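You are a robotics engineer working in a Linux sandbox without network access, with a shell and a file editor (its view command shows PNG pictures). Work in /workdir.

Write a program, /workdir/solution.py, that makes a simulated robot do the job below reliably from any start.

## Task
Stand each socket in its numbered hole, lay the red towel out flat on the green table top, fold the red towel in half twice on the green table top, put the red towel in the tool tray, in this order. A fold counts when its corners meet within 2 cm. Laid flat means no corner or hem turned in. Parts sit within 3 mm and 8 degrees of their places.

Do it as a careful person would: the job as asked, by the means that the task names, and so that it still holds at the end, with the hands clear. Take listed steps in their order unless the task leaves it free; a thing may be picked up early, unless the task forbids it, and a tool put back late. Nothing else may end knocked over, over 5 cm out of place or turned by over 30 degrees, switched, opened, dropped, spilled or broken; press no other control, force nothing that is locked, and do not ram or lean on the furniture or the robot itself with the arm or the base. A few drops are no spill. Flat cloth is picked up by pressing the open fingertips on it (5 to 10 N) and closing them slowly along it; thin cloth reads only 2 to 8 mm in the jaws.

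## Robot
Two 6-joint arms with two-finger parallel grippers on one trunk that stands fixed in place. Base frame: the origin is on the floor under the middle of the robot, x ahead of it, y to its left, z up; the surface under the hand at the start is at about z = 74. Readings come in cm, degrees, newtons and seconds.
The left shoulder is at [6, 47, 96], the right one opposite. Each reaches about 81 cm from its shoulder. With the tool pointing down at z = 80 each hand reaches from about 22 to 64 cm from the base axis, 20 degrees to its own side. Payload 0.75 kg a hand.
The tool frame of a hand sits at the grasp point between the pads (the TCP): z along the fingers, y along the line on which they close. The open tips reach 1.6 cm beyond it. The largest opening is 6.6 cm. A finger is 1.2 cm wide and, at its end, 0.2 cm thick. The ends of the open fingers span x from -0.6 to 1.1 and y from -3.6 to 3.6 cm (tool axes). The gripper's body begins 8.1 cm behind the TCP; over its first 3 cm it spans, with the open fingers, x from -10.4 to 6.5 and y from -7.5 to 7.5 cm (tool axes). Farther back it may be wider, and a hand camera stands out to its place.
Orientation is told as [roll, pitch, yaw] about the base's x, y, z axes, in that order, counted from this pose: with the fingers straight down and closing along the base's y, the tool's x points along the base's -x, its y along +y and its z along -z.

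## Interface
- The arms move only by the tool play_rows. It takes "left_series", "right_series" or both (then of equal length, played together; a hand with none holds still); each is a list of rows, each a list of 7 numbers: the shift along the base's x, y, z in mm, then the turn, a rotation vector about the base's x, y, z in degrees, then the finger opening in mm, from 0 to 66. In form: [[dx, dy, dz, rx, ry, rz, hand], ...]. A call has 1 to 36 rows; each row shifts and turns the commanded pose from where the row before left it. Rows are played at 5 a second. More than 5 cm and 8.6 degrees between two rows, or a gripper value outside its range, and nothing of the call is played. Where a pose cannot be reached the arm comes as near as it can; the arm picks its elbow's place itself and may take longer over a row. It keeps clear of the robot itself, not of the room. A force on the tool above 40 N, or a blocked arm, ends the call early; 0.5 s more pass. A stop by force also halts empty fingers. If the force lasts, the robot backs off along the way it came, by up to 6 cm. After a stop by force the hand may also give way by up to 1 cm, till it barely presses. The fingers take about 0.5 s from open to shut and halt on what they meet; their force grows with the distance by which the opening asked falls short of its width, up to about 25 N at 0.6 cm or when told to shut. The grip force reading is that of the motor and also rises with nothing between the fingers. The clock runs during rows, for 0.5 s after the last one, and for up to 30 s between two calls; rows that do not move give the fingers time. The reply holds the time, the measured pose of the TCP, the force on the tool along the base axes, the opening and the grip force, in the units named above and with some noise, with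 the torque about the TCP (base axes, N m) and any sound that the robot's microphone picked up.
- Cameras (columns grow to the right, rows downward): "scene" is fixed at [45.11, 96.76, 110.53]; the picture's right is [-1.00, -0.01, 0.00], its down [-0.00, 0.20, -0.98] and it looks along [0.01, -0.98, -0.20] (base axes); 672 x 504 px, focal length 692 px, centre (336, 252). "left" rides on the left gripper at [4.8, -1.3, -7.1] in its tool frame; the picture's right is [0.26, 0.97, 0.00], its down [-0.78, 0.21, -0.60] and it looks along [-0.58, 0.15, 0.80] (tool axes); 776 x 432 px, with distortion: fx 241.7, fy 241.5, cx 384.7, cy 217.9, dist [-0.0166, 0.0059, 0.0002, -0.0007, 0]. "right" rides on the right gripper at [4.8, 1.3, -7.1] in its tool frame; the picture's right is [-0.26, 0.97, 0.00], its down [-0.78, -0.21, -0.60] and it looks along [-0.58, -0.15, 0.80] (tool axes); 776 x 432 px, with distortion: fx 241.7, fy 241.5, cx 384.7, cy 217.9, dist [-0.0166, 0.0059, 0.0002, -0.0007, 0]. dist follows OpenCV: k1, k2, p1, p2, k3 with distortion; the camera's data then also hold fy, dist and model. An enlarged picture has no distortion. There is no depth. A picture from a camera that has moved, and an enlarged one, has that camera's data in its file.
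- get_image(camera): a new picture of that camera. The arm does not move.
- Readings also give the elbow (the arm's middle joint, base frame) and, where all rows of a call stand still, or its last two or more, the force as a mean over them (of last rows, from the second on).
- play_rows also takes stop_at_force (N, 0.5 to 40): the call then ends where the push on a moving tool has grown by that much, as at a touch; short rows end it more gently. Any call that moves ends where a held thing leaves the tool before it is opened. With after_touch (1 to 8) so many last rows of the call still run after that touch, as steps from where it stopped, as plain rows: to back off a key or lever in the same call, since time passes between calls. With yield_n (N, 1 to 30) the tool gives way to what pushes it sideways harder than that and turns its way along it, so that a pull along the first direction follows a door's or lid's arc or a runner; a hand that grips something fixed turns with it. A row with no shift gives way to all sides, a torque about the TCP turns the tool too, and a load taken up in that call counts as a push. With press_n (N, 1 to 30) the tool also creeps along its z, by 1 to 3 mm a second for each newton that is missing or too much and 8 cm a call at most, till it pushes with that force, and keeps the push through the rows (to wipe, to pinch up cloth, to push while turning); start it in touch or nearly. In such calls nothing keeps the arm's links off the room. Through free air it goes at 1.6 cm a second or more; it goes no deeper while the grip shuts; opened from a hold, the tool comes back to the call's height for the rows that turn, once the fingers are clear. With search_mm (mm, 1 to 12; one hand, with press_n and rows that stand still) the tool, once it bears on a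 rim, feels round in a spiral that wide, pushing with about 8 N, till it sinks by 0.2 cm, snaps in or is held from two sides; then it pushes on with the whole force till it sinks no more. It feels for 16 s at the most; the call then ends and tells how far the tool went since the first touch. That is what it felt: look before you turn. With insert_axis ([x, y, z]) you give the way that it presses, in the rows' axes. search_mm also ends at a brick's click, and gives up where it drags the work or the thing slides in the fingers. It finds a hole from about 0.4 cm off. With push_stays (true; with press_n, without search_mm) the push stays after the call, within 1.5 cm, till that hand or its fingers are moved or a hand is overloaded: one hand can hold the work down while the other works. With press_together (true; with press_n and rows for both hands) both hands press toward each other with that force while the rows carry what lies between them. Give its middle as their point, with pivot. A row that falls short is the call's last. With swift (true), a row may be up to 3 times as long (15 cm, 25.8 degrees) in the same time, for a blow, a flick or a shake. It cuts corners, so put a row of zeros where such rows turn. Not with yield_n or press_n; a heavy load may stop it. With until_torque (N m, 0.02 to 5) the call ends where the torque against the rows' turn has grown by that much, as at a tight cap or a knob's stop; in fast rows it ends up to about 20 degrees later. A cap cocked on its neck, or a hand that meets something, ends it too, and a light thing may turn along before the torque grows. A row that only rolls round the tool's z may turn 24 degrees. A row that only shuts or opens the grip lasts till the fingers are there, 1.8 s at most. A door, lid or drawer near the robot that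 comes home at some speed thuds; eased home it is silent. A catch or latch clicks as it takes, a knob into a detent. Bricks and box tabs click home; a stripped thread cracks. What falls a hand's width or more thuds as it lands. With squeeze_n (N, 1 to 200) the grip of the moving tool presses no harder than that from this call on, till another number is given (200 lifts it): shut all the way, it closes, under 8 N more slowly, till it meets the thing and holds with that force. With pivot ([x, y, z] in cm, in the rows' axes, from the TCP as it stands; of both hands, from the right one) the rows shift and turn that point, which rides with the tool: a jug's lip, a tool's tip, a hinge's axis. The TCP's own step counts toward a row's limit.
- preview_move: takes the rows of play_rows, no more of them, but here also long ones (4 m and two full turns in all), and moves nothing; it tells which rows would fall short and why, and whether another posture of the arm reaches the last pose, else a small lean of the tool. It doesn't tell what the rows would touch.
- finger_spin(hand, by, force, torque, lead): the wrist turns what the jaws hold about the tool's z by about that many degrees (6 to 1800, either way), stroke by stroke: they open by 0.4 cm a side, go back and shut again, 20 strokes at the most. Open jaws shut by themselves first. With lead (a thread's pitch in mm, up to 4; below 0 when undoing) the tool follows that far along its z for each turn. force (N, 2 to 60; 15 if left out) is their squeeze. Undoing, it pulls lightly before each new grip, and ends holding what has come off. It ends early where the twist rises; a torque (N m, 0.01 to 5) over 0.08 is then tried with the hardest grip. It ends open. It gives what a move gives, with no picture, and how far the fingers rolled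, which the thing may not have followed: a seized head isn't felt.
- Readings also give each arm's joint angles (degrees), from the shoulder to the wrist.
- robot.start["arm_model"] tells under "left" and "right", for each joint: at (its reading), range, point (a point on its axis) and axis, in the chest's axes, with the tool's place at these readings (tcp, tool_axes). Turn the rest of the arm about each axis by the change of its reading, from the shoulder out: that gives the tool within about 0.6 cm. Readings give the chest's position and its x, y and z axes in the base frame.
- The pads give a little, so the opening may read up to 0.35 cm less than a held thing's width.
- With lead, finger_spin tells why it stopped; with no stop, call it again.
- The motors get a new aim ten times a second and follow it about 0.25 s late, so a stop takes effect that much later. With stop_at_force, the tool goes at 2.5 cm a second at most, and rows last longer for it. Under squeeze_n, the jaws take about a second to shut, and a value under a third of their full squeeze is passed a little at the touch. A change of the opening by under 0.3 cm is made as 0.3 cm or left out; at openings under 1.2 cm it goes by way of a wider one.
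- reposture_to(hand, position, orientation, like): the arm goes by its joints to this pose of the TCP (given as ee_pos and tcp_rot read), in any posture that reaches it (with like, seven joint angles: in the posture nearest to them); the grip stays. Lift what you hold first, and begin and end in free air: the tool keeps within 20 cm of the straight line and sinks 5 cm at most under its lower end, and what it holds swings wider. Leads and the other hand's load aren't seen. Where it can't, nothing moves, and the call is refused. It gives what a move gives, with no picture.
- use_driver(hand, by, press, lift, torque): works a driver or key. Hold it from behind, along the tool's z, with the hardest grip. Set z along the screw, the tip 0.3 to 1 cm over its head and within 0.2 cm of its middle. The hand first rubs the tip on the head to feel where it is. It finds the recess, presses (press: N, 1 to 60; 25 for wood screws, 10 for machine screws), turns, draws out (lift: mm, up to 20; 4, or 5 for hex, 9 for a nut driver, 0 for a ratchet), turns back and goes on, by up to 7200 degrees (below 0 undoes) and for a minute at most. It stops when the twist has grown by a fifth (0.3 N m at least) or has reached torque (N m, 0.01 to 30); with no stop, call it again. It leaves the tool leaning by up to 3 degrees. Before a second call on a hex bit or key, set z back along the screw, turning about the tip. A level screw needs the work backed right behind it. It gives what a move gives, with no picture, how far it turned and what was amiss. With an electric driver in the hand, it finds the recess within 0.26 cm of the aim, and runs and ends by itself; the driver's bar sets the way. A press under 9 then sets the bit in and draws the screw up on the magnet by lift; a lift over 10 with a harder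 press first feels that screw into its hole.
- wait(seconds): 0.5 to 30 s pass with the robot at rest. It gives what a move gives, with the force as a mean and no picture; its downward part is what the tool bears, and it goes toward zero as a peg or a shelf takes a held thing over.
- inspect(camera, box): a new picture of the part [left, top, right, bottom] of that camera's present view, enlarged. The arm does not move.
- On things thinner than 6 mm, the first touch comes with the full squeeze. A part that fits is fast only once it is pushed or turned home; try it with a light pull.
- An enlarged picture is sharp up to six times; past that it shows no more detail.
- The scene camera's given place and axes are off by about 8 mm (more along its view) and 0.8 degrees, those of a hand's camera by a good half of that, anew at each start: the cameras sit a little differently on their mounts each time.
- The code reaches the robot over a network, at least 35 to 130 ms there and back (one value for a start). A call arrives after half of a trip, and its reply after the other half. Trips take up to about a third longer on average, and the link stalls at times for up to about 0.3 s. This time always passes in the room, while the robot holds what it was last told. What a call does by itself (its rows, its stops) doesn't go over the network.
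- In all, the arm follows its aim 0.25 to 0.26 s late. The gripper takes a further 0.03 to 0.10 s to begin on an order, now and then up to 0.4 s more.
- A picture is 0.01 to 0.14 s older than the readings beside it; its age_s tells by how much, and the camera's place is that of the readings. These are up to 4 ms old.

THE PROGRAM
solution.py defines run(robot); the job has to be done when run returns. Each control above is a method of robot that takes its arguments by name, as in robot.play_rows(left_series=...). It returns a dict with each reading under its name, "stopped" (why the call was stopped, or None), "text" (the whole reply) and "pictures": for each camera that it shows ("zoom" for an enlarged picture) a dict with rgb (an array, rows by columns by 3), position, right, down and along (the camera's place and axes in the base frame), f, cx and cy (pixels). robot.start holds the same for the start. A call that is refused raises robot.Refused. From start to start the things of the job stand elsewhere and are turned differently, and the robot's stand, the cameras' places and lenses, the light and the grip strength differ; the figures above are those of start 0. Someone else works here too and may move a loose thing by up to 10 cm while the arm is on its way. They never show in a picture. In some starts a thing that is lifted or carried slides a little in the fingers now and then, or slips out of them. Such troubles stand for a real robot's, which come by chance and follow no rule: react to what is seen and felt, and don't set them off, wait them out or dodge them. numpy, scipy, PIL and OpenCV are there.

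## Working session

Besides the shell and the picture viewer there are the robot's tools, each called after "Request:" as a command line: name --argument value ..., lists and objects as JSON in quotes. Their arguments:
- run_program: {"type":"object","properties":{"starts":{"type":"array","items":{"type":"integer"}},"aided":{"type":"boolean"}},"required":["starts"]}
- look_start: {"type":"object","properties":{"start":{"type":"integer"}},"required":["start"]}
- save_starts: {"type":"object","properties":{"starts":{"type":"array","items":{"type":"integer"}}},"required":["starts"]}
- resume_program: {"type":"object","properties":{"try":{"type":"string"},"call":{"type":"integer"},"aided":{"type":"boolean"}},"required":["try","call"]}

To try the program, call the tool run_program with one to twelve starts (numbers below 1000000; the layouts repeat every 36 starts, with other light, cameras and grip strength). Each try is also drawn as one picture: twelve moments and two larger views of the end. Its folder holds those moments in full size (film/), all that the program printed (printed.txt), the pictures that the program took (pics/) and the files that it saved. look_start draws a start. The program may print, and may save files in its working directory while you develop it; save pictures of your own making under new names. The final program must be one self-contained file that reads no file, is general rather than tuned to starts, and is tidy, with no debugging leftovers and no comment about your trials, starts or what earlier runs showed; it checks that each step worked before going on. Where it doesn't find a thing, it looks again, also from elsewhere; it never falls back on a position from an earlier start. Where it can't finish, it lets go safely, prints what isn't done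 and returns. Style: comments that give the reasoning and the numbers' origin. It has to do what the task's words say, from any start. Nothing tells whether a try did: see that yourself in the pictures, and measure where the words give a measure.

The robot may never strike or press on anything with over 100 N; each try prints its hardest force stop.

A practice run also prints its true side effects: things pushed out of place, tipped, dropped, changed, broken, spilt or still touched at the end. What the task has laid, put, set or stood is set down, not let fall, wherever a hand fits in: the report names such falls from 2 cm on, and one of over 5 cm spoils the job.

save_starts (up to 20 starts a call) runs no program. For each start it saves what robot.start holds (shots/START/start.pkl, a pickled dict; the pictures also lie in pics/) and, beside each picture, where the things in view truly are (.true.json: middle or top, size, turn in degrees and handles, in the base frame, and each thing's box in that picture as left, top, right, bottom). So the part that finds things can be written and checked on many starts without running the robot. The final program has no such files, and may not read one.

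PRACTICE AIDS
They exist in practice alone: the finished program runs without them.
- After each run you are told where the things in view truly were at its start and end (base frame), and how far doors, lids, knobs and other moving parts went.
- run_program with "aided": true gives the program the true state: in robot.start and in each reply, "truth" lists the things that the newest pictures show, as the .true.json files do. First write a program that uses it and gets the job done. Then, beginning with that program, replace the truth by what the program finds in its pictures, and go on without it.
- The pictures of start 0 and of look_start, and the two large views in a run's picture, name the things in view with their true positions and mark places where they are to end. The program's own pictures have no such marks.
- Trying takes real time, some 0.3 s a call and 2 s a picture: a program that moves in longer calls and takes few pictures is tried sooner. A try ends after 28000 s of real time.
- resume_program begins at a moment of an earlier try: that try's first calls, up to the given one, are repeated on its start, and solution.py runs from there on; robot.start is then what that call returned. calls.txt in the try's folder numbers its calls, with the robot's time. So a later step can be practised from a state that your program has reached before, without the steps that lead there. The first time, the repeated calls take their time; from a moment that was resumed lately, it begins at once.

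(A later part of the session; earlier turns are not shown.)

View /workdir/runs/002_start1/pics/000_right.png

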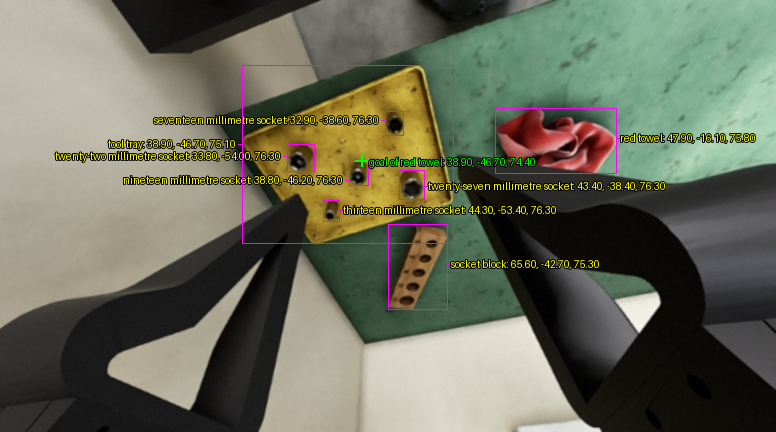

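```bash
cd /workdir && cat > tab.py <<'E'
import json,pickle,numpy as np
for s in range(36):
    th={}
    for c in ('scene','right','left'):
        for t in json.load(open(f'shots/{s}/pics/000_{c}.true.json'))['things']: th[t['name']]=t
    st=pickle.load(open(f'shots/{s}/start.pkl','rb'))
    print('==',s,'L',st['left_ee_pos'],'R',st['right_ee_pos'],'scene',st['pictures']['scene']['position'], 'sh',st['arm_model']['left']['point'][1],st['chest position'])
    for n,t in th.items():
        if 'millimetre' in n: continue
        if n=='tray': continue
        print('   ',n,{k:v for k,v in t.items() if k not in('name','box','tilt','corners')})
    print('   ',[(n.split()[0],t['centre'][:2],t['size'][0]) for n,t in th.items() if 'millimetre' in n])
E
python3 tab.py | cut -c1-260
```

```text
== 0 L [35.34, -0.99, 95.45] R [33.07, -37.47, 104.89] scene [ 45.11  96.76 110.53] sh [6.0, 47.0, 0.0] [-0.0, 0.0, 96.01]
    socket block {'centre': [77.5, -44.6, 75.3], 'size': [24.0, 6.2, 2.6], 'yaw': 77.0, 'foot_top_z': [74.0, 76.6]}
    red towel {'centre': [54.6, -22.7, 75.8], 'top_z': 79.2, 'own_corners': [[49.1, -19.0, 74.1], [43.8, -29.2, 75.4], [61.3, -28.1, 74.1], [65.0, -9.6, 74.1]], 'lies_open': 0.32}
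    green table top {'top': [65.0, 7.7, 74.0], 'size': [142.6, 68.0], 'yaw': 90.0}
    tool tray {'centre': [47.4, -46.9, 75.1], 'size': [28.5, 22.5, 2.2], 'yaw': -2.0, 'foot_top_z': [74.0, 76.2]}
    [('thirteen', [54.6, -42.2], 2.2), ('seventeen', [38.7, -52.1], 2.4), ('nineteen', [46.9, -46.9], 2.7), ('twenty-two', [54.2, -52.6], 3.1), ('twenty-seven', [39.6, -41.6], 3.7)]
== 1 L [28.89, -2.06, 100.11] R [28.86, -39.88, 105.7] scene [ 88.84  84.59 108.16] sh [6.0, 47.0, 0.0] [0.02, -0.0, 96.02]
    socket block {'centre': [65.6, -42.7, 75.3], 'size': [24.0, 6.2, 2.6], 'yaw': -29.0, 'foot_top_z': [74.0, 76.6]}
    red towel {'centre': [47.9, -16.1, 75.8], 'top_z': 80.7, 'own_corners': [[44.8, -13.4, 74.1], [38.8, -23.4, 77.6], [44.0, -22.3, 75.7], [63.0, -10.2, 74.1]], 'lies_open': 0.29}
    green table top {'top': [60.0, 7.7, 74.0], 'size': [142.6, 68.0], 'yaw': 90.0}
    tool tray {'centre': [38.9, -46.7, 75.1], 'size': [28.5, 22.5, 2.2], 'yaw': -86.0, 'foot_top_z': [74.0, 76.2]}
    [('thirteen', [44.3, -53.4], 2.2), ('seventeen', [32.9, -38.6], 2.4), ('nineteen', [38.8, -46.2], 2.7), ('twenty-two', [33.8, -54.0], 3.1), ('twenty-seven', [43.4, -38.4], 3.7)]
== 2 L [28.55, -4.66, 95.35] R [33.69, -42.41, 102.22] scene [ 35.34  97.17 109.18] sh [6.0, 47.0, 0.0] [-0.01, -0.01, 96.0]
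    socket block {'centre': [64.3, -48.0, 75.3], 'size': [24.0, 6.2, 2.6], 'yaw': -59.0, 'foot_top_z': [74.0, 76.6]}
    red towel {'centre': [49.4, -16.1, 75.6], 'top_z': 79.3, 'own_corners': [[45.2, -17.6, 74.1], [44.3, -26.8, 77.6], [50.2, -27.5, 74.1], [59.7, -5.2, 74.1]], 'lies_open': 0.29}
    green table top {'top': [60.0, 7.7, 74.0], 'size': [142.6, 68.0], 'yaw': 90.0}
    tool tray {'centre': [41.8, -48.2, 75.1], 'size': [28.5, 22.5, 2.2], 'yaw': -90.0, 'foot_top_z': [74.0, 76.2]}
    [('thirteen', [46.8, -55.2], 2.2), ('seventeen', [36.4, -39.6], 2.4), ('nineteen', [41.8, -47.7], 2.7), ('twenty-two', [36.3, -55.1], 3.1), ('twenty-seven', [46.9, -40.2], 3.7)]
== 3 L [35.43, -1.27, 95.77] R [35.62, -47.31, 102.53] scene [ 79.69 119.38 139.51] sh [6.0, 47.0, 0.0] [0.0, -0.01, 96.0]
    socket block {'centre': [72.7, -42.4, 75.3], 'size': [24.0, 6.2, 2.6], 'yaw': 158.0, 'foot_top_z': [74.0, 76.6]}
    red towel {'centre': [46.3, -16.9, 75.9], 'top_z': 81.0, 'own_corners': [[43.7, -12.4, 74.1], [35.2, -22.7, 77.5], [46.1, -32.2, 74.1], [60.1, -9.3, 74.1]], 'lies_open': 0.34}
    green table top {'top': [60.0, 7.7, 74.0], 'size': [142.6, 68.0], 'yaw': 90.0}
    tool tray {'centre': [39.5, -47.0, 75.1], 'size': [28.5, 22.5, 2.2], 'yaw': -91.0, 'foot_top_z': [74.0, 76.2]}
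    [('thirteen', [44.3, -54.1], 2.2), ('seventeen', [34.1, -38.4], 2.4), ('nineteen', [39.5, -46.5], 2.7), ('twenty-two', [33.8, -53.9], 3.1), ('twenty-seven', [44.6, -39.1], 3.7)]
== 4 L [28.73, -3.5, 95.54] R [36.92, -42.45, 98.88] scene [ 73.72  84.15 128.88] sh [6.0, 47.0, 0.0] [0.02, -0.0, 96.01]
    socket block {'centre': [73.0, -40.4, 75.3], 'size': [24.0, 6.2, 2.6], 'yaw': -86.0, 'foot_top_z': [74.0, 76.6]}
    red towel {'centre': [50.0, -18.5, 75.8], 'top_z': 80.4, 'own_corners': [[46.1, -19.2, 74.1], [46.7, -30.9, 77.6], [51.9, -28.3, 74.7], [57.9, -5.7, 74.1]], 'lies_open': 0.28}
    green table top {'top': [60.0, 7.7, 74.0], 'size': [142.6, 68.0], 'yaw': 90.0}
    tool tray {'centre': [39.6, -46.3, 75.1], 'size': [28.5, 22.5, 2.2], 'yaw': -89.0, 'foot_top_z': [74.0, 76.2]}
    [('thirteen', [44.8, -53.2], 2.2), ('seventeen', [34.0, -37.9], 2.4), ('nineteen', [39.6, -45.8], 2.7), ('twenty-two', [34.3, -53.4], 3.1), ('twenty-seven', [44.5, -38.2], 3.7)]
== 5 L [28.66, -4.04, 95.49] R [34.73, -48.31, 104.56] scene [ 56.48  92.89 109.1 ] sh [6.0, 47.0, 0.0] [0.0, 0.01, 95.99]
    socket block {'centre': [71.2, -38.2, 75.3], 'size': [24.0, 6.2, 2.6], 'yaw': 97.0, 'foot_top_z': [74.0, 76.6]}
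    red towel {'centre': [45.0, -16.9, 75.7], 'top_z': 80.5, 'own_corners': [[41.6, -14.8, 74.1], [36.0, -25.2, 77.6], [47.6, -31.8, 74.1], [57.1, -9.3, 74.1]], 'lies_open': 0.33}
    green table top {'top': [60.0, 7.7, 74.0], 'size': [142.6, 68.0], 'yaw': 90.0}
    tool tray {'centre': [40.5, -47.3, 75.1], 'size': [28.5, 22.5, 2.2], 'yaw': -95.0, 'foot_top_z': [74.0, 76.2]}
    [('thirteen', [44.8, -54.8], 2.2), ('seventeen', [35.8, -38.4], 2.4), ('nineteen', [40.5, -46.8], 2.7), ('twenty-two', [34.4, -53.8], 3.1), ('twenty-seven', [46.2, -39.8], 3.7)]
== 6 L [28.87, -1.96, 95.61] R [32.45, -41.92, 99.31] scene [ 58.48  93.63 124.69] sh [6.0, 47.0, 0.0] [0.02, -0.0, 96.0]
    socket block {'centre': [74.9, -44.3, 75.3], 'size': [24.0, 6.2, 2.6], 'yaw': -121.0, 'foot_top_z': [74.0, 76.6]}
    red towel {'centre': [42.1, -18.2, 75.8], 'top_z': 80.1, 'own_corners': [[38.1, -17.3, 74.1], [37.5, -29.8, 77.6], [47.8, -28.0, 74.1], [47.9, -4.2, 74.1]], 'lies_open': 0.28}
    green table top {'top': [60.0, 7.7, 74.0], 'size': [142.6, 68.0], 'yaw': 90.0}
    tool tray {'centre': [38.2, -48.3, 75.1], 'size': [28.5, 22.5, 2.2], 'yaw': -89.0, 'foot_top_z': [74.0, 76.2]}
    [('thirteen', [43.3, -55.2], 2.2), ('seventeen', [32.6, -39.9], 2.4), ('nineteen', [38.2, -47.8], 2.7), ('twenty-two', [32.8, -55.4], 3.1), ('twenty-seven', [43.1, -40.2], 3.7)]
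== 7 L [28.64, -4.08, 95.51] R [32.1, -40.96, 106.4] scene [ 62.2   93.11 122.53] sh [6.0, 47.0, 0.0] [-0.0, -0.02, 96.0]
    socket block {'centre': [70.8, -50.0, 75.3], 'size': [24.0, 6.2, 2.6], 'yaw': -9.0, 'foot_top_z': [74.0, 76.6]}
    red towel {'centre': [52.0, -18.2, 75.7], 'top_z': 80.0, 'own_corners': [[48.9, -14.5, 74.1], [42.7, -25.5, 77.6], [48.4, -27.0, 74.1], [63.8, -10.9, 74.1]], 'lies_open': 0.28}
    green table top {'top': [60.0, 7.7, 74.0], 'size': [142.6, 68.0], 'yaw': 90.0}
    tool tray {'centre': [39.2, -47.3, 75.1], 'size': [28.5, 22.5, 2.2], 'yaw': -88.0, 'foot_top_z': [74.0, 76.2]}
    [('thirteen', [44.4, -54.2], 2.2), ('seventeen', [33.4, -39.0], 2.4), ('nineteen', [39.1, -46.8], 2.7), ('twenty-two', [33.9, -54.5], 3.1), ('twenty-seven', [43.9, -39.2], 3.7)]
== 8 L [28.86, -1.98, 95.51] R [38.26, -45.65, 100.83] scene [ 28.45  95.03 121.75] sh [6.0, 47.0, 0.0] [-0.0, 0.01, 96.0]
    socket block {'centre': [69.4, -48.0, 75.3], 'size': [24.0, 6.2, 2.6], 'yaw': -57.0, 'foot_top_z': [74.0, 76.6]}
    red towel {'centre': [45.8, -18.3, 75.7], 'top_z': 80.6, 'own_corners': [[42.1, -18.7, 74.1], [43.0, -29.8, 77.7], [50.4, -27.5, 75.0], [50.7, -4.1, 74.1]], 'lies_open': 0.3}
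    green table top {'top': [60.0, 7.7, 74.0], 'size': [142.6, 68.0], 'yaw': 90.0}
    tool tray {'centre': [39.8, -48.1, 75.1], 'size': [28.5, 22.5, 2.2], 'yaw': -90.0, 'foot_top_z': [74.0, 76.2]}
    [('thirteen', [44.9, -55.0], 2.2), ('seventeen', [34.3, -39.6], 2.4), ('nineteen', [39.8, -47.6], 2.7), ('twenty-two', [34.4, -55.1], 3.1), ('twenty-seven', [44.8, -40.0], 3.7)]
== 9 L [28.84, -2.46, 95.51] R [30.57, -37.02, 99.39] scene [ 57.64  87.7  131.91] sh [6.0, 47.0, 0.0] [-0.0, -0.01, 96.01]
    socket block {'centre': [66.2, -45.8, 75.3], 'size': [24.0, 6.2, 2.6], 'yaw': 101.0, 'foot_top_z': [74.0, 76.6]}
    red towel {'centre': [43.6, -18.0, 75.7], 'top_z': 80.8, 'own_corners': [[38.8, -16.4, 74.1], [37.6, -28.6, 76.8], [48.3, -28.0, 74.1], [48.2, -4.9, 74.1]], 'lies_open': 0.29}
    green table top {'top': [60.0, 7.7, 74.0], 'size': [142.6, 68.0], 'yaw': 90.0}
    tool tray {'centre': [41.6, -48.5, 75.1], 'size': [28.5, 22.5, 2.2], 'yaw': -89.0, 'foot_top_z': [74.0, 76.2]}
    [('thirteen', [46.7, -55.4], 2.2), ('seventeen', [36.0, -40.1], 2.4), ('nineteen', [41.6, -48.0], 2.7), ('twenty-two', [36.2, -55.6], 3.1), ('twenty-seven', [46.5, -40.4], 3.7)]
== 10 L [35.29, -1.96, 95.44] R [36.66, -45.49, 108.39] scene [ 89.39 113.06 144.49] sh [6.0, 47.0, 0.0] [0.01, 0.01, 96.0]
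    socket block {'centre': [60.7, -48.3, 75.3], 'size': [24.0, 6.2, 2.6], 'yaw': 83.0, 'foot_top_z': [74.0, 76.6]}
    red towel {'centre': [49.5, -15.2, 75.6], 'top_z': 79.8, 'own_corners': [[45.2, -15.3, 74.1], [44.5, -27.1, 77.7], [51.0, -25.3, 74.1], [59.6, -4.9, 74.1]], 'lies_open': 0.29}
    green table top {'top': [60.0, 7.7, 74.0], 'size': [142.6, 68.0], 'yaw': 90.0}
    tool tray {'centre': [39.7, -47.9, 75.1], 'size': [28.5, 22.5, 2.2], 'yaw': -86.0, 'foot_top_z': [74.0, 76.2]}
    [('thirteen', [45.2, -54.5], 2.2), ('seventeen', [33.5, -39.8], 2.4), ('nineteen', [39.6, -47.4], 2.7), ('twenty-two', [34.7, -55.2], 3.1), ('twenty-seven', [44.1, -39.5], 3.7)]
== 11 L [28.93, -1.73, 98.82] R [27.85, -38.53, 101.3] scene [ 64.98  97.   106.74] sh [6.0, 47.0, 0.0] [-0.01, -0.02, 95.98]
    socket block {'centre': [76.1, -42.7, 75.3], 'size': [24.0, 6.2, 2.6], 'yaw': 139.0, 'foot_top_z': [74.0, 76.6]}
    red towel {'centre': [46.4, -16.0, 75.8], 'top_z': 80.1, 'own_corners': [[43.3, -13.4, 74.1], [37.8, -24.6, 77.6], [44.4, -24.0, 75.4], [61.9, -9.2, 74.1]], 'lies_open': 0.32}
    green table top {'top': [60.0, 7.7, 74.0], 'size': [142.6, 68.0], 'yaw': 90.0}
    tool tray {'centre': [38.8, -46.2, 75.1], 'size': [28.5, 22.5, 2.2], 'yaw': -89.0, 'foot_top_z': [74.0, 76.2]}
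    [('thirteen', [43.9, -53.2], 2.2), ('seventeen', [33.2, -37.8], 2.4), ('nineteen', [38.8, -45.7], 2.7), ('twenty-two', [33.4, -53.3], 3.1), ('twenty-seven', [43.7, -38.2], 3.7)]
== 12 L [35.43, -1.77, 95.76] R [34.53, -40.78, 106.38] scene [ 46.87  89.71 124.94] sh [6.0, 47.0, 0.0] [0.0, -0.03, 95.99]
    socket block {'centre': [71.5, -37.3, 75.3], 'size': [24.0, 6.2, 2.6], 'yaw': -97.0, 'foot_top_z': [74.0, 76.6]}
    red towel {'centre': [45.3, -16.0, 75.8], 'top_z': 80.4, 'own_corners': [[42.0, -15.8, 74.1], [40.5, -27.1, 77.6], [47.6, -26.2, 74.1], [54.5, -3.7, 74.1]], 'lies_open': 0.29}
    green table top {'top': [60.0, 7.7, 74.0], 'size': [142.6, 68.0], 'yaw': 90.0}
    tool tray {'centre': [43.9, -47.2, 75.1], 'size': [28.5, 22.5, 2.2], 'yaw': -94.0, 'foot_top_z': [74.0, 76.2]}
    [('thirteen', [48.5, -54.5], 2.2), ('seventeen', [39.0, -38.4], 2.4), ('nineteen', [44.0, -46.7], 2.7), ('twenty-two', [38.0, -53.9], 3.1), ('twenty-seven', [49.4, -39.6], 3.7)]
== 13 L [28.59, -4.35, 95.46] R [35.17, -34.8, 98.73] scene [ 67.66  88.49 129.79] sh [6.0, 47.0, 0.0] [0.01, -0.02, 96.01]
    socket block {'centre': [76.6, -41.0, 75.3], 'size': [24.0, 6.2, 2.6], 'yaw': 9.0, 'foot_top_z': [74.0, 76.6]}
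    red towel {'centre': [46.5, -21.3, 75.4], 'top_z': 79.0, 'own_corners': [[40.6, -19.1, 74.1], [40.0, -32.2, 77.6], [51.5, -35.0, 74.1], [58.9, -11.7, 74.1]], 'lies_open': 0.38}
    green table top {'top': [60.0, 7.7, 74.0], 'size': [142.6, 68.0], 'yaw': 90.0}
    tool tray {'centre': [39.0, -46.8, 75.1], 'size': [28.5, 22.5, 2.2], 'yaw': -88.0, 'foot_top_z': [74.0, 76.2]}
    [('thirteen', [44.3, -53.6], 2.2), ('seventeen', [33.2, -38.5], 2.4), ('nineteen', [39.0, -46.3], 2.7), ('twenty-two', [33.8, -54.0], 3.1), ('twenty-seven', [43.8, -38.6], 3.7)]
== 14 L [28.81, -2.6, 95.54] R [34.78, -39.8, 108.08] scene [ 75.37  91.5  112.32] sh [6.0, 47.0, 0.0] [0.01, -0.01, 96.0]
    socket block {'centre': [74.7, -42.3, 75.3], 'size': [24.0, 6.2, 2.6], 'yaw': 28.0, 'foot_top_z': [74.0, 76.6]}
    red towel {'centre': [47.7, -13.5, 75.6], 'top_z': 80.5, 'own_corners': [[43.2, -12.1, 74.1], [42.6, -24.8, 77.6], [50.8, -23.8, 74.1], [58.1, -3.5, 74.1]], 'lies_open': 0.32}
    green table top {'top': [60.0, 7.7, 74.0], 'size': [142.6, 68.0], 'yaw': 90.0}
    tool tray {'centre': [39.4, -46.4, 75.1], 'size': [28.5, 22.5, 2.2], 'yaw': -88.0, 'foot_top_z': [74.0, 76.2]}
    [('thirteen', [44.6, -53.3], 2.2), ('seventeen', [33.6, -38.1], 2.4), ('nineteen', [39.4, -45.9], 2.7), ('twenty-two', [34.2, -53.6], 3.1), ('twenty-seven', [44.1, -38.3], 3.7)]
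== 15 L [35.37, 1.99, 99.32] R [26.8, -36.64, 105.13] scene [ 83.41 114.64 142.06] sh [6.0, 47.0, 0.0] [-0.02, -0.01, 96.03]
    socket block {'centre': [72.1, -38.0, 75.3], 'size': [24.0, 6.2, 2.6], 'yaw': 86.0, 'foot_top_z': [74.0, 76.6]}
    red towel {'centre': [52.6, -19.6, 75.8], 'top_z': 80.8, 'own_corners': [[48.7, -20.4, 74.1], [46.7, -29.8, 77.6], [50.0, -29.6, 74.1], [65.7, -13.4, 74.1]], 'lies_open': 0.3}
    green table top {'top': [60.0, 7.7, 74.0], 'size': [142.6, 68.0], 'yaw': 90.0}
    tool tray {'centre': [41.4, -46.7, 75.1], 'size': [28.5, 22.5, 2.2], 'yaw': -92.0, 'foot_top_z': [74.0, 76.2]}
    [('thirteen', [46.1, -53.9], 2.2), ('seventeen', [36.3, -38.0], 2.4), ('nineteen', [41.5, -46.2], 2.7), ('twenty-two', [35.6, -53.5], 3.1), ('twenty-seven', [46.8, -38.9], 3.7)]
== 16 L [35.36, -0.65, 95.5] R [35.6, -36.89, 102.02] scene [ 57.74  91.1  130.3 ] sh [6.0, 47.0, 0.0] [-0.02, -0.01, 95.99]
    socket block {'centre': [75.0, -50.1, 75.3], 'size': [24.0, 6.2, 2.6], 'yaw': -178.0, 'foot_top_z': [74.0, 76.6]}
    red towel {'centre': [51.2, -15.2, 75.7], 'top_z': 80.1, 'own_corners': [[46.8, -16.0, 74.1], [44.7, -26.1, 77.6], [50.4, -23.3, 74.1], [60.2, -6.3, 74.1]], 'lies_open': 0.28}
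    green table top {'top': [60.0, 7.7, 74.0], 'size': [142.6, 68.0], 'yaw': 90.0}
    tool tray {'centre': [38.2, -48.1, 75.1], 'size': [28.5, 22.5, 2.2], 'yaw': -91.0, 'foot_top_z': [74.0, 76.2]}
    [('thirteen', [43.1, -55.2], 2.2), ('seventeen', [32.8, -39.6], 2.4), ('nineteen', [38.2, -47.6], 2.7), ('twenty-two', [32.6, -55.1], 3.1), ('twenty-seven', [43.3, -40.2], 3.7)]
== 17 L [35.36, -1.06, 95.46] R [32.7, -37.28, 107.0] scene [ 64.74  95.24 109.4 ] sh [6.0, 47.0, 0.0] [-0.0, 0.02, 96.0]
    socket block {'centre': [77.7, -43.9, 75.3], 'size': [24.0, 6.2, 2.6], 'yaw': 27.0, 'foot_top_z': [74.0, 76.6]}
    red towel {'centre': [50.3, -14.3, 75.7], 'top_z': 81.0, 'own_corners': [[45.7, -14.0, 74.1], [46.1, -26.3, 77.6], [56.5, -22.7, 74.1], [57.2, -2.6, 74.1]], 'lies_open': 0.29}
    green table top {'top': [60.0, 7.7, 74.0], 'size': [142.6, 68.0], 'yaw': 90.0}
    tool tray {'centre': [40.5, -48.3, 75.1], 'size': [28.5, 22.5, 2.2], 'yaw': -90.0, 'foot_top_z': [74.0, 76.2]}
    [('thirteen', [45.5, -55.3], 2.2), ('seventeen', [35.0, -39.8], 2.4), ('nineteen', [40.5, -47.8], 2.7), ('twenty-two', [35.0, -55.3], 3.1), ('twenty-seven', [45.5, -40.3], 3.7)]
== 18 L [35.36, -1.49, 95.56] R [33.33, -33.07, 104.55] scene [ 85.54  86.78 118.5 ] sh [6.0, 47.0, 0.0] [0.01, 0.0, 95.99]
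    socket block {'centre': [74.8, -36.4, 75.3], 'size': [24.0, 6.2, 2.6], 'yaw': 146.0, 'foot_top_z': [74.0, 76.6]}
    red towel {'centre': [49.6, -22.7, 75.8], 'top_z': 79.2, 'own_corners': [[44.1, -19.0, 74.1], [38.8, -29.2, 75.4], [56.3, -28.1, 74.1], [60.0, -9.6, 74.1]], 'lies_open': 0.32}
    green table top {'top': [60.0, 7.7, 74.0], 'size': [142.6, 68.0], 'yaw': 90.0}
    tool tray {'centre': [40.1, -48.4, 75.1], 'size': [28.5, 22.5, 2.2], 'yaw': -92.0, 'foot_top_z': [74.0, 76.2]}
    [('thirteen', [44.9, -55.5], 2.2), ('seventeen', [34.9, -39.7], 2.4), ('nineteen', [40.1, -47.9], 2.7), ('twenty-two', [34.4, -55.2], 3.1), ('twenty-seven', [45.4, -40.5], 3.7)]
== 19 L [28.88, -1.94, 95.52] R [30.22, -42.86, 98.85] scene [ 32.08  88.7  127.6 ] sh [6.0, 47.0, 0.0] [-0.0, -0.02, 96.0]
    socket block {'centre': [71.5, -43.7, 75.3], 'size': [24.0, 6.2, 2.6], 'yaw': 35.0, 'foot_top_z': [74.0, 76.6]}
    red towel {'centre': [47.1, -14.5, 75.9], 'top_z': 79.4, 'own_corners': [[42.0, -13.1, 74.1], [43.6, -27.1, 77.5], [46.4, -25.2, 75.0], [53.2, -0.8, 76.3]], 'lies_open': 0.25}
    green table top {'top': [60.0, 7.7, 74.0], 'size': [142.6, 68.0], 'yaw': 90.0}
    tool tray {'centre': [39.6, -48.4, 75.1], 'size': [28.5, 22.5, 2.2], 'yaw': -89.0, 'foot_top_z': [74.0, 76.2]}
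    [('thirteen', [44.8, -55.3], 2.2), ('seventeen', [34.0, -40.0], 2.4), ('nineteen', [39.6, -47.9], 2.7), ('twenty-two', [34.3, -55.4], 3.1), ('twenty-seven', [44.5, -40.3], 3.7)]
== 20 L [35.36, -0.59, 95.58] R [31.8, -47.07, 99.11] scene [ 69.61  88.16 133.64] sh [6.0, 47.0, 0.0] [0.0, 0.01, 95.99]
    socket block {'centre': [68.0, -49.9, 75.3], 'size': [24.0, 6.2, 2.6], 'yaw': -53.0, 'foot_top_z': [74.0, 76.6]}
    red towel {'centre': [45.8, -18.8, 75.4], 'top_z': 79.4, 'own_corners': [[41.2, -16.2, 74.1], [38.6, -28.5, 77.6], [49.0, -29.6, 74.1], [56.0, -8.1, 74.1]], 'lies_open': 0.35}
    green table top {'top': [60.0, 7.7, 74.0], 'size': [142.6, 68.0], 'yaw': 90.0}
    tool tray {'centre': [41.8, -49.0, 75.1], 'size': [28.5, 22.5, 2.2], 'yaw': 93.0, 'foot_top_z': [74.0, 76.2]}
    [('thirteen', [36.4, -42.3], 2.2), ('seventeen', [47.8, -57.2], 2.4), ('nineteen', [41.8, -49.5], 2.7), ('twenty-two', [46.9, -41.7], 3.1), ('twenty-seven', [37.3, -57.3], 3.7)]
== 21 L [28.85, -2.29, 95.55] R [37.79, -40.65, 101.96] scene [ 90.25  82.34 134.81] sh [6.0, 47.0, 0.0] [0.01, 0.01, 96.01]
    socket block {'centre': [74.5, -46.3, 75.3], 'size': [24.0, 6.2, 2.6], 'yaw': -56.0, 'foot_top_z': [74.0, 76.6]}
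    red towel {'centre': [51.7, -19.0, 75.7], 'top_z': 81.0, 'own_corners': [[46.7, -18.4, 74.1], [47.8, -31.5, 77.6], [60.1, -30.1, 74.1], [58.4, -5.5, 74.1]], 'lies_open': 0.31}
    green table top {'top': [60.0, 7.7, 74.0], 'size': [142.6, 68.0], 'yaw': 90.0}
    tool tray {'centre': [43.3, -47.0, 75.1], 'size': [28.5, 22.5, 2.2], 'yaw': -88.0, 'foot_top_z': [74.0, 76.2]}
    [('thirteen', [48.5, -53.9], 2.2), ('seventeen', [37.5, -38.7], 2.4), ('nineteen', [43.3, -46.5], 2.7), ('twenty-two', [38.0, -54.2], 3.1), ('twenty-seven', [48.0, -38.9], 3.7)]
== 22 L [35.37, 0.08, 95.4] R [36.38, -41.48, 105.0] scene [ 74.11 123.17 121.52] sh [6.0, 47.0, 0.0] [-0.01, 0.01, 96.0]
    socket block {'centre': [69.5, -37.4, 75.3], 'size': [24.0, 6.2, 2.6], 'yaw': -101.0, 'foot_top_z': [74.0, 76.6]}
    red towel {'centre': [48.2, -17.2, 75.4], 'top_z': 79.2, 'own_corners': [[43.4, -15.9, 74.1], [41.5, -27.4, 77.6], [46.7, -28.0, 74.1], [63.3, -7.4, 74.1]], 'lies_open': 0.34}
    green table top {'top': [60.0, 7.7, 74.0], 'size': [142.6, 68.0], 'yaw': 90.0}
    tool tray {'centre': [39.5, -46.4, 75.1], 'size': [28.5, 22.5, 2.2], 'yaw': -90.0, 'foot_top_z': [74.0, 76.2]}
    [('thirteen', [44.6, -53.4], 2.2), ('seventeen', [34.0, -37.9], 2.4), ('nineteen', [39.5, -45.9], 2.7), ('twenty-two', [34.1, -53.4], 3.1), ('twenty-seven', [44.5, -38.4], 3.7)]
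== 23 L [28.77, -2.84, 95.54] R [30.72, -36.54, 106.54] scene [ 58.12  94.4  119.2 ] sh [6.0, 47.0, 0.0] [0.0, 0.01, 95.99]
    socket block {'centre': [58.4, -51.8, 75.3], 'size': [24.0, 6.2, 2.6], 'yaw': -81.0, 'foot_top_z': [74.0, 76.6]}
    red towel {'centre': [49.6, -16.8, 75.6], 'top_z': 80.3, 'own_corners': [[45.5, -17.1, 74.1], [45.3, -28.1, 77.6], [55.1, -27.3, 74.1], [55.7, -2.7, 74.1]], 'lies_open': 0.31}
    green table top {'top': [60.0, 7.7, 74.0], 'size': [142.6, 68.0], 'yaw': 90.0}
    tool tray {'centre': [39.0, -47.1, 75.1], 'size': [28.5, 22.5, 2.2], 'yaw': -89.0, 'foot_top_z': [74.0, 76.2]}
    [('thirteen', [44.1, -54.0], 2.2), ('seventeen', [33.3, -38.7], 2.4), ('nineteen', [39.0, -46.6], 2.7), ('twenty-two', [33.6, -54.2], 3.1), ('twenty-seven', [43.8, -39.0], 3.7)]
== 24 L [35.34, -0.46, 95.47] R [29.03, -40.34, 101.79] scene [ 61.98 127.82 147.83] sh [6.0, 47.0, 0.0] [0.0, -0.0, 96.0]
    socket block {'centre': [74.1, -52.1, 75.3], 'size': [24.0, 6.2, 2.6], 'yaw': 149.0, 'foot_top_z': [74.0, 76.6]}
    red towel {'centre': [46.8, -19.5, 75.6], 'top_z': 79.8, 'own_corners': [[43.1, -17.6, 74.1], [37.8, -27.5, 77.7], [42.6, -23.5, 78.1], [63.5, -12.5, 74.1]], 'lies_open': 0.31}
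    green table top {'top': [60.0, 7.7, 74.0], 'size': [142.6, 68.0], 'yaw': 90.0}
    tool tray {'centre': [40.0, -46.0, 75.1], 'size': [28.5, 22.5, 2.2], 'yaw': -90.0, 'foot_top_z': [74.0, 76.2]}
    [('thirteen', [45.0, -53.0], 2.2), ('seventeen', [34.5, -37.5], 2.4), ('nineteen', [40.0, -45.5], 2.7), ('twenty-two', [34.5, -53.0], 3.1), ('twenty-seven', [45.0, -38.0], 3.7)]
== 25 L [28.63, -4.48, 95.56] R [35.63, -38.04, 100.05] scene [ 57.31  88.89 126.9 ] sh [6.0, 47.0, 0.0] [0.0, -0.01, 96.0]
    socket block {'centre': [70.9, -40.8, 75.3], 'size': [24.0, 6.2, 2.6], 'yaw': -120.0, 'foot_top_z': [74.0, 76.6]}
    red towel {'centre': [46.3, -17.1, 75.6], 'top_z': 79.9, 'own_corners': [[41.7, -17.2, 74.1], [40.2, -28.3, 77.6], [47.1, -27.2, 74.1], [59.1, -7.0, 74.1]], 'lies_open': 0.29}
    green table top {'top': [60.0, 7.7, 74.0], 'size': [142.6, 68.0], 'yaw': 90.0}
    tool tray {'centre': [38.6, -48.3, 75.1], 'size': [28.5, 22.5, 2.2], 'yaw': -92.0, 'foot_top_z': [74.0, 76.2]}
    [('thirteen', [43.3, -55.5], 2.2), ('seventeen', [33.4, -39.6], 2.4), ('nineteen', [38.6, -47.8], 2.7), ('twenty-two', [32.8, -55.1], 3.1), ('twenty-seven', [43.9, -40.5], 3.7)]
== 26 L [28.65, -4.05, 95.49] R [27.11, -35.77, 99.15] scene [ 80.17  87.5  123.29] sh [6.0, 47.0, 0.0] [0.01, -0.0, 96.01]
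    socket block {'centre': [70.8, -45.9, 75.3], 'size': [24.0, 6.2, 2.6], 'yaw': 99.0, 'foot_top_z': [74.0, 76.6]}
    red towel {'centre': [48.3, -17.0, 75.8], 'top_z': 81.3, 'own_corners': [[43.9, -16.9, 74.1], [41.1, -28.2, 77.1], [50.3, -23.2, 74.1], [55.2, -2.7, 74.1]], 'lies_open': 0.26}
    green table top {'top': [60.0, 7.7, 74.0], 'size': [142.6, 68.0], 'yaw': 90.0}
    tool tray {'centre': [40.0, -47.9, 75.1], 'size': [28.5, 22.5, 2.2], 'yaw': -89.0, 'foot_top_z': [74.0, 76.2]}
    [('thirteen', [45.1, -54.9], 2.2), ('seventeen', [34.4, -39.5], 2.4), ('nineteen', [40.0, -47.4], 2.7), ('twenty-two', [34.6, -55.0], 3.1), ('twenty-seven', [44.9, -39.9], 3.7)]
== 27 L [35.37, -1.58, 95.17] R [29.57, -37.01, 98.93] scene [ 82.26  82.97 124.37] sh [6.0, 47.0, 0.0] [0.01, -0.0, 96.0]
    socket block {'centre': [70.3, -41.6, 75.3], 'size': [24.0, 6.2, 2.6], 'yaw': 78.0, 'foot_top_z': [74.0, 76.6]}
    red towel {'centre': [54.9, -19.5, 75.8], 'top_z': 80.2, 'own_corners': [[50.6, -15.1, 74.1], [46.2, -27.5, 77.7], [49.6, -23.8, 77.8], [67.3, -15.3, 74.1]], 'lies_open': 0.27}
    green table top {'top': [60.0, 7.7, 74.0], 'size': [142.6, 68.0], 'yaw': 90.0}
    tool tray {'centre': [38.8, -47.6, 75.1], 'size': [28.5, 22.5, 2.2], 'yaw': -90.0, 'foot_top_z': [74.0, 76.2]}
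    [('thirteen', [43.8, -54.6], 2.2), ('seventeen', [33.2, -39.1], 2.4), ('nineteen', [38.8, -47.1], 2.7), ('twenty-two', [33.3, -54.6], 3.1), ('twenty-seven', [43.7, -39.6], 3.7)]
== 28 L [28.73, -3.26, 95.51] R [42.37, -42.32, 99.24] scene [ 62.94 122.05 137.67] sh [6.0, 47.0, 0.0] [-0.01, -0.01, 96.01]
    socket block {'centre': [69.0, -44.9, 75.3], 'size': [24.0, 6.2, 2.6], 'yaw': 76.0, 'foot_top_z': [74.0, 76.6]}
    red towel {'centre': [46.9, -19.3, 75.6], 'top_z': 79.4, 'own_corners': [[43.1, -15.7, 74.1], [37.1, -27.1, 77.6], [41.8, -25.7, 75.9], [61.9, -15.6, 74.1]], 'lies_open': 0.3}
    green table top {'top': [60.0, 7.7, 74.0], 'size': [142.6, 68.0], 'yaw': 90.0}
    tool tray {'centre': [44.2, -48.0, 75.1], 'size': [28.5, 22.5, 2.2], 'yaw': -90.0, 'foot_top_z': [74.0, 76.2]}
    [('thirteen', [49.2, -55.0], 2.2), ('seventeen', [38.7, -39.5], 2.4), ('nineteen', [44.2, -47.5], 2.7), ('twenty-two', [38.7, -55.0], 3.1), ('twenty-seven', [49.2, -40.0], 3.7)]
== 29 L [35.31, -1.91, 95.47] R [34.23, -47.16, 101.81] scene [ 91.63  80.59 128.24] sh [6.0, 47.0, 0.0] [-0.0, 0.02, 96.01]
    socket block {'centre': [62.9, -51.2, 75.3], 'size': [24.0, 6.2, 2.6], 'yaw': 99.0, 'foot_top_z': [74.0, 76.6]}
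    red towel {'centre': [46.8, -17.8, 75.7], 'top_z': 80.9, 'own_corners': [[43.7, -14.5, 74.1], [35.4, -24.3, 77.6], [47.2, -32.4, 74.1], [61.9, -10.4, 74.1]], 'lies_open': 0.36}
    green table top {'top': [60.0, 7.7, 74.0], 'size': [142.6, 68.0], 'yaw': 90.0}
    tool tray {'centre': [40.1, -47.2, 75.1], 'size': [28.5, 22.5, 2.2], 'yaw': -90.0, 'foot_top_z': [74.0, 76.2]}
    [('thirteen', [45.1, -54.2], 2.2), ('seventeen', [34.7, -38.6], 2.4), ('nineteen', [40.1, -46.7], 2.7), ('twenty-two', [34.6, -54.1], 3.1), ('twenty-seven', [45.2, -39.2], 3.7)]
== 30 L [29.01, -0.13, 104.13] R [37.26, -38.07, 103.74] scene [ 33.03  93.31 122.82] sh [6.0, 47.0, 0.0] [0.01, -0.0, 95.99]
    socket block {'centre': [73.4, -47.4, 75.3], 'size': [24.0, 6.2, 2.6], 'yaw': -149.0, 'foot_top_z': [74.0, 76.6]}
    red towel {'centre': [49.6, -17.1, 75.7], 'top_z': 80.5, 'own_corners': [[45.0, -16.1, 74.1], [45.7, -28.9, 77.6], [56.9, -27.4, 74.1], [55.6, -3.6, 74.1]], 'lies_open': 0.3}
    green table top {'top': [60.0, 7.7, 74.0], 'size': [142.6, 68.0], 'yaw': 90.0}
    tool tray {'centre': [40.5, -48.0, 75.1], 'size': [28.5, 22.5, 2.2], 'yaw': -89.0, 'foot_top_z': [74.0, 76.2]}
    [('thirteen', [45.6, -54.9], 2.2), ('seventeen', [34.9, -39.5], 2.4), ('nineteen', [40.5, -47.5], 2.7), ('twenty-two', [35.1, -55.0], 3.1), ('twenty-seven', [45.4, -39.9], 3.7)]
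== 31 L [35.26, -1.88, 95.42] R [39.92, -41.5, 105.42] scene [ 67.25  92.46 106.75] sh [6.0, 47.0, 0.0] [-0.01, -0.0, 95.99]
    socket block {'centre': [71.5, -44.5, 75.3], 'size': [24.0, 6.2, 2.6], 'yaw': -176.0, 'foot_top_z': [74.0, 76.6]}
    red towel {'centre': [57.8, -17.1, 75.5], 'top_z': 79.6, 'own_corners': [[53.6, -15.5, 74.1], [48.1, -25.5, 77.6], [53.6, -26.2, 74.1], [69.9, -10.6, 74.1]], 'lies_open': 0.31}
    green table top {'top': [65.0, 7.7, 74.0], 'size': [142.6, 68.0], 'yaw': 90.0}
    tool tray {'centre': [45.1, -46.4, 75.1], 'size': [28.5, 22.5, 2.2], 'yaw': -92.0, 'foot_top_z': [74.0, 76.2]}
    [('thirteen', [49.9, -53.6], 2.2), ('seventeen', [40.0, -37.7], 2.4), ('nineteen', [45.1, -45.9], 2.7), ('twenty-two', [39.4, -53.2], 3.1), ('twenty-seven', [50.4, -38.6], 3.7)]
== 32 L [35.37, -0.28, 95.6] R [30.58, -33.05, 105.72] scene [ 73.02  89.93 131.6 ] sh [6.0, 47.0, 0.0] [0.0, -0.01, 96.01]
    socket block {'centre': [71.6, -46.9, 75.3], 'size': [24.0, 6.2, 2.6], 'yaw': 38.0, 'foot_top_z': [74.0, 76.6]}
    red towel {'centre': [46.9, -18.4, 75.8], 'top_z': 80.9, 'own_corners': [[41.9, -17.7, 74.1], [43.7, -30.7, 77.6], [51.8, -27.4, 74.1], [52.9, -7.7, 74.1]], 'lies_open': 0.29}
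    green table top {'top': [60.0, 7.7, 74.0], 'size': [142.6, 68.0], 'yaw': 90.0}
    tool tray {'centre': [40.4, -46.2, 75.1], 'size': [28.5, 22.5, 2.2], 'yaw': -91.0, 'foot_top_z': [74.0, 76.2]}
    [('thirteen', [45.3, -53.3], 2.2), ('seventeen', [35.1, -37.6], 2.4), ('nineteen', [40.5, -45.7], 2.7), ('twenty-two', [34.8, -53.1], 3.1), ('twenty-seven', [45.6, -38.3], 3.7)]
== 33 L [28.87, -2.26, 95.58] R [41.56, -42.58, 108.76] scene [ 82.58  81.71 132.34] sh [6.0, 47.0, 0.0] [-0.01, 0.01, 95.98]
    socket block {'centre': [68.8, -44.8, 75.3], 'size': [24.0, 6.2, 2.6], 'yaw': -124.0, 'foot_top_z': [74.0, 76.6]}
    red towel {'centre': [53.5, -19.0, 75.7], 'top_z': 80.1, 'own_corners': [[49.7, -20.4, 74.1], [47.7, -30.1, 77.6], [59.2, -31.3, 74.1], [62.8, -9.8, 74.1]], 'lies_open': 0.31}
    green table top {'top': [60.0, 7.7, 74.0], 'size': [142.6, 68.0], 'yaw': 90.0}
    tool tray {'centre': [42.5, -48.1, 75.1], 'size': [28.5, 22.5, 2.2], 'yaw': -92.0, 'foot_top_z': [74.0, 76.2]}
    [('thirteen', [47.3, -55.3], 2.2), ('seventeen', [37.3, -39.5], 2.4), ('nineteen', [42.5, -47.6], 2.7), ('twenty-two', [36.8, -55.0], 3.1), ('twenty-seven', [47.8, -40.3], 3.7)]
== 34 L [28.59, -4.68, 95.5] R [25.56, -36.9, 104.47] scene [ 61.5  125.8  129.54] sh [6.0, 47.0, 0.0] [0.01, 0.0, 96.0]
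    socket block {'centre': [69.0, -43.1, 75.3], 'size': [24.0, 6.2, 2.6], 'yaw': 69.0, 'foot_top_z': [74.0, 76.6]}
    red towel {'centre': [48.6, -18.2, 75.7], 'top_z': 80.6, 'own_corners': [[43.4, -17.7, 74.1], [45.6, -30.8, 77.6], [54.2, -28.4, 74.1], [55.8, -7.0, 74.1]], 'lies_open': 0.31}
    green table top {'top': [60.0, 7.7, 74.0], 'size': [142.6, 68.0], 'yaw': 90.0}
    tool tray {'centre': [38.5, -47.7, 75.1], 'size': [28.5, 22.5, 2.2], 'yaw': -89.0, 'foot_top_z': [74.0, 76.2]}
    [('thirteen', [43.6, -54.6], 2.2), ('seventeen', [32.8, -39.3], 2.4), ('nineteen', [38.5, -47.2], 2.7), ('twenty-two', [33.1, -54.8], 3.1), ('twenty-seven', [43.3, -39.6], 3.7)]
== 35 L [35.27, 1.63, 95.54] R [39.7, -38.24, 100.45] scene [ 66.31  91.17 122.07] sh [6.0, 47.0, 0.0] [-0.0, 0.0, 96.0]
    socket block {'centre': [70.7, -40.7, 75.3], 'size': [24.0, 6.2, 2.6], 'yaw': -79.0, 'foot_top_z': [74.0, 76.6]}
    red towel {'centre': [49.6, -22.7, 75.8], 'top_z': 79.2, 'own_corners': [[44.1, -19.0, 74.1], [38.8, -29.2, 75.4], [56.3, -28.1, 74.1], [60.0, -9.6, 74.1]], 'lies_open': 0.32}
    green table top {'top': [60.0, 7.7, 74.0], 'size': [142.6, 68.0], 'yaw': 90.0}
    tool tray {'centre': [43.3, -46.0, 75.1], 'size': [28.5, 22.5, 2.2], 'yaw': -180.0, 'foot_top_z': [74.0, 76.2]}
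    [('thirteen', [36.3, -51.0], 2.2), ('seventeen', [51.7, -40.4], 2.4), ('nineteen', [43.8, -46.0], 2.7), ('twenty-two', [36.2, -40.5], 3.1), ('twenty-seven', [51.3, -50.9], 3.7)]
```

```bash
cd /workdir && mkdir -p v && python3 -c "
import cv2,numpy as np
for c in ('scene','right','left'):
  for k in range(3):
    ims=[cv2.imread(f'shots/{s}/pics/000_{c}.png') for s in range(k*12,k*12+12)]
    ims=[cv2.resize(i,(560,int(560*i.shape[0]/i.shape[1])),interpolation=cv2.INTER_AREA) for i in ims]
    for j,i in enumerate(ims): cv2.putText(i,str(k*12+j),(5,25),0,0.9,(0,255,255),2)
    cv2.imwrite(f'v/m_{c}{k}.jpg',np.vstack([np.hstack(ims[r*3:r*3+3]) for r in range(4)]))
"
```

```text
(no output)
```

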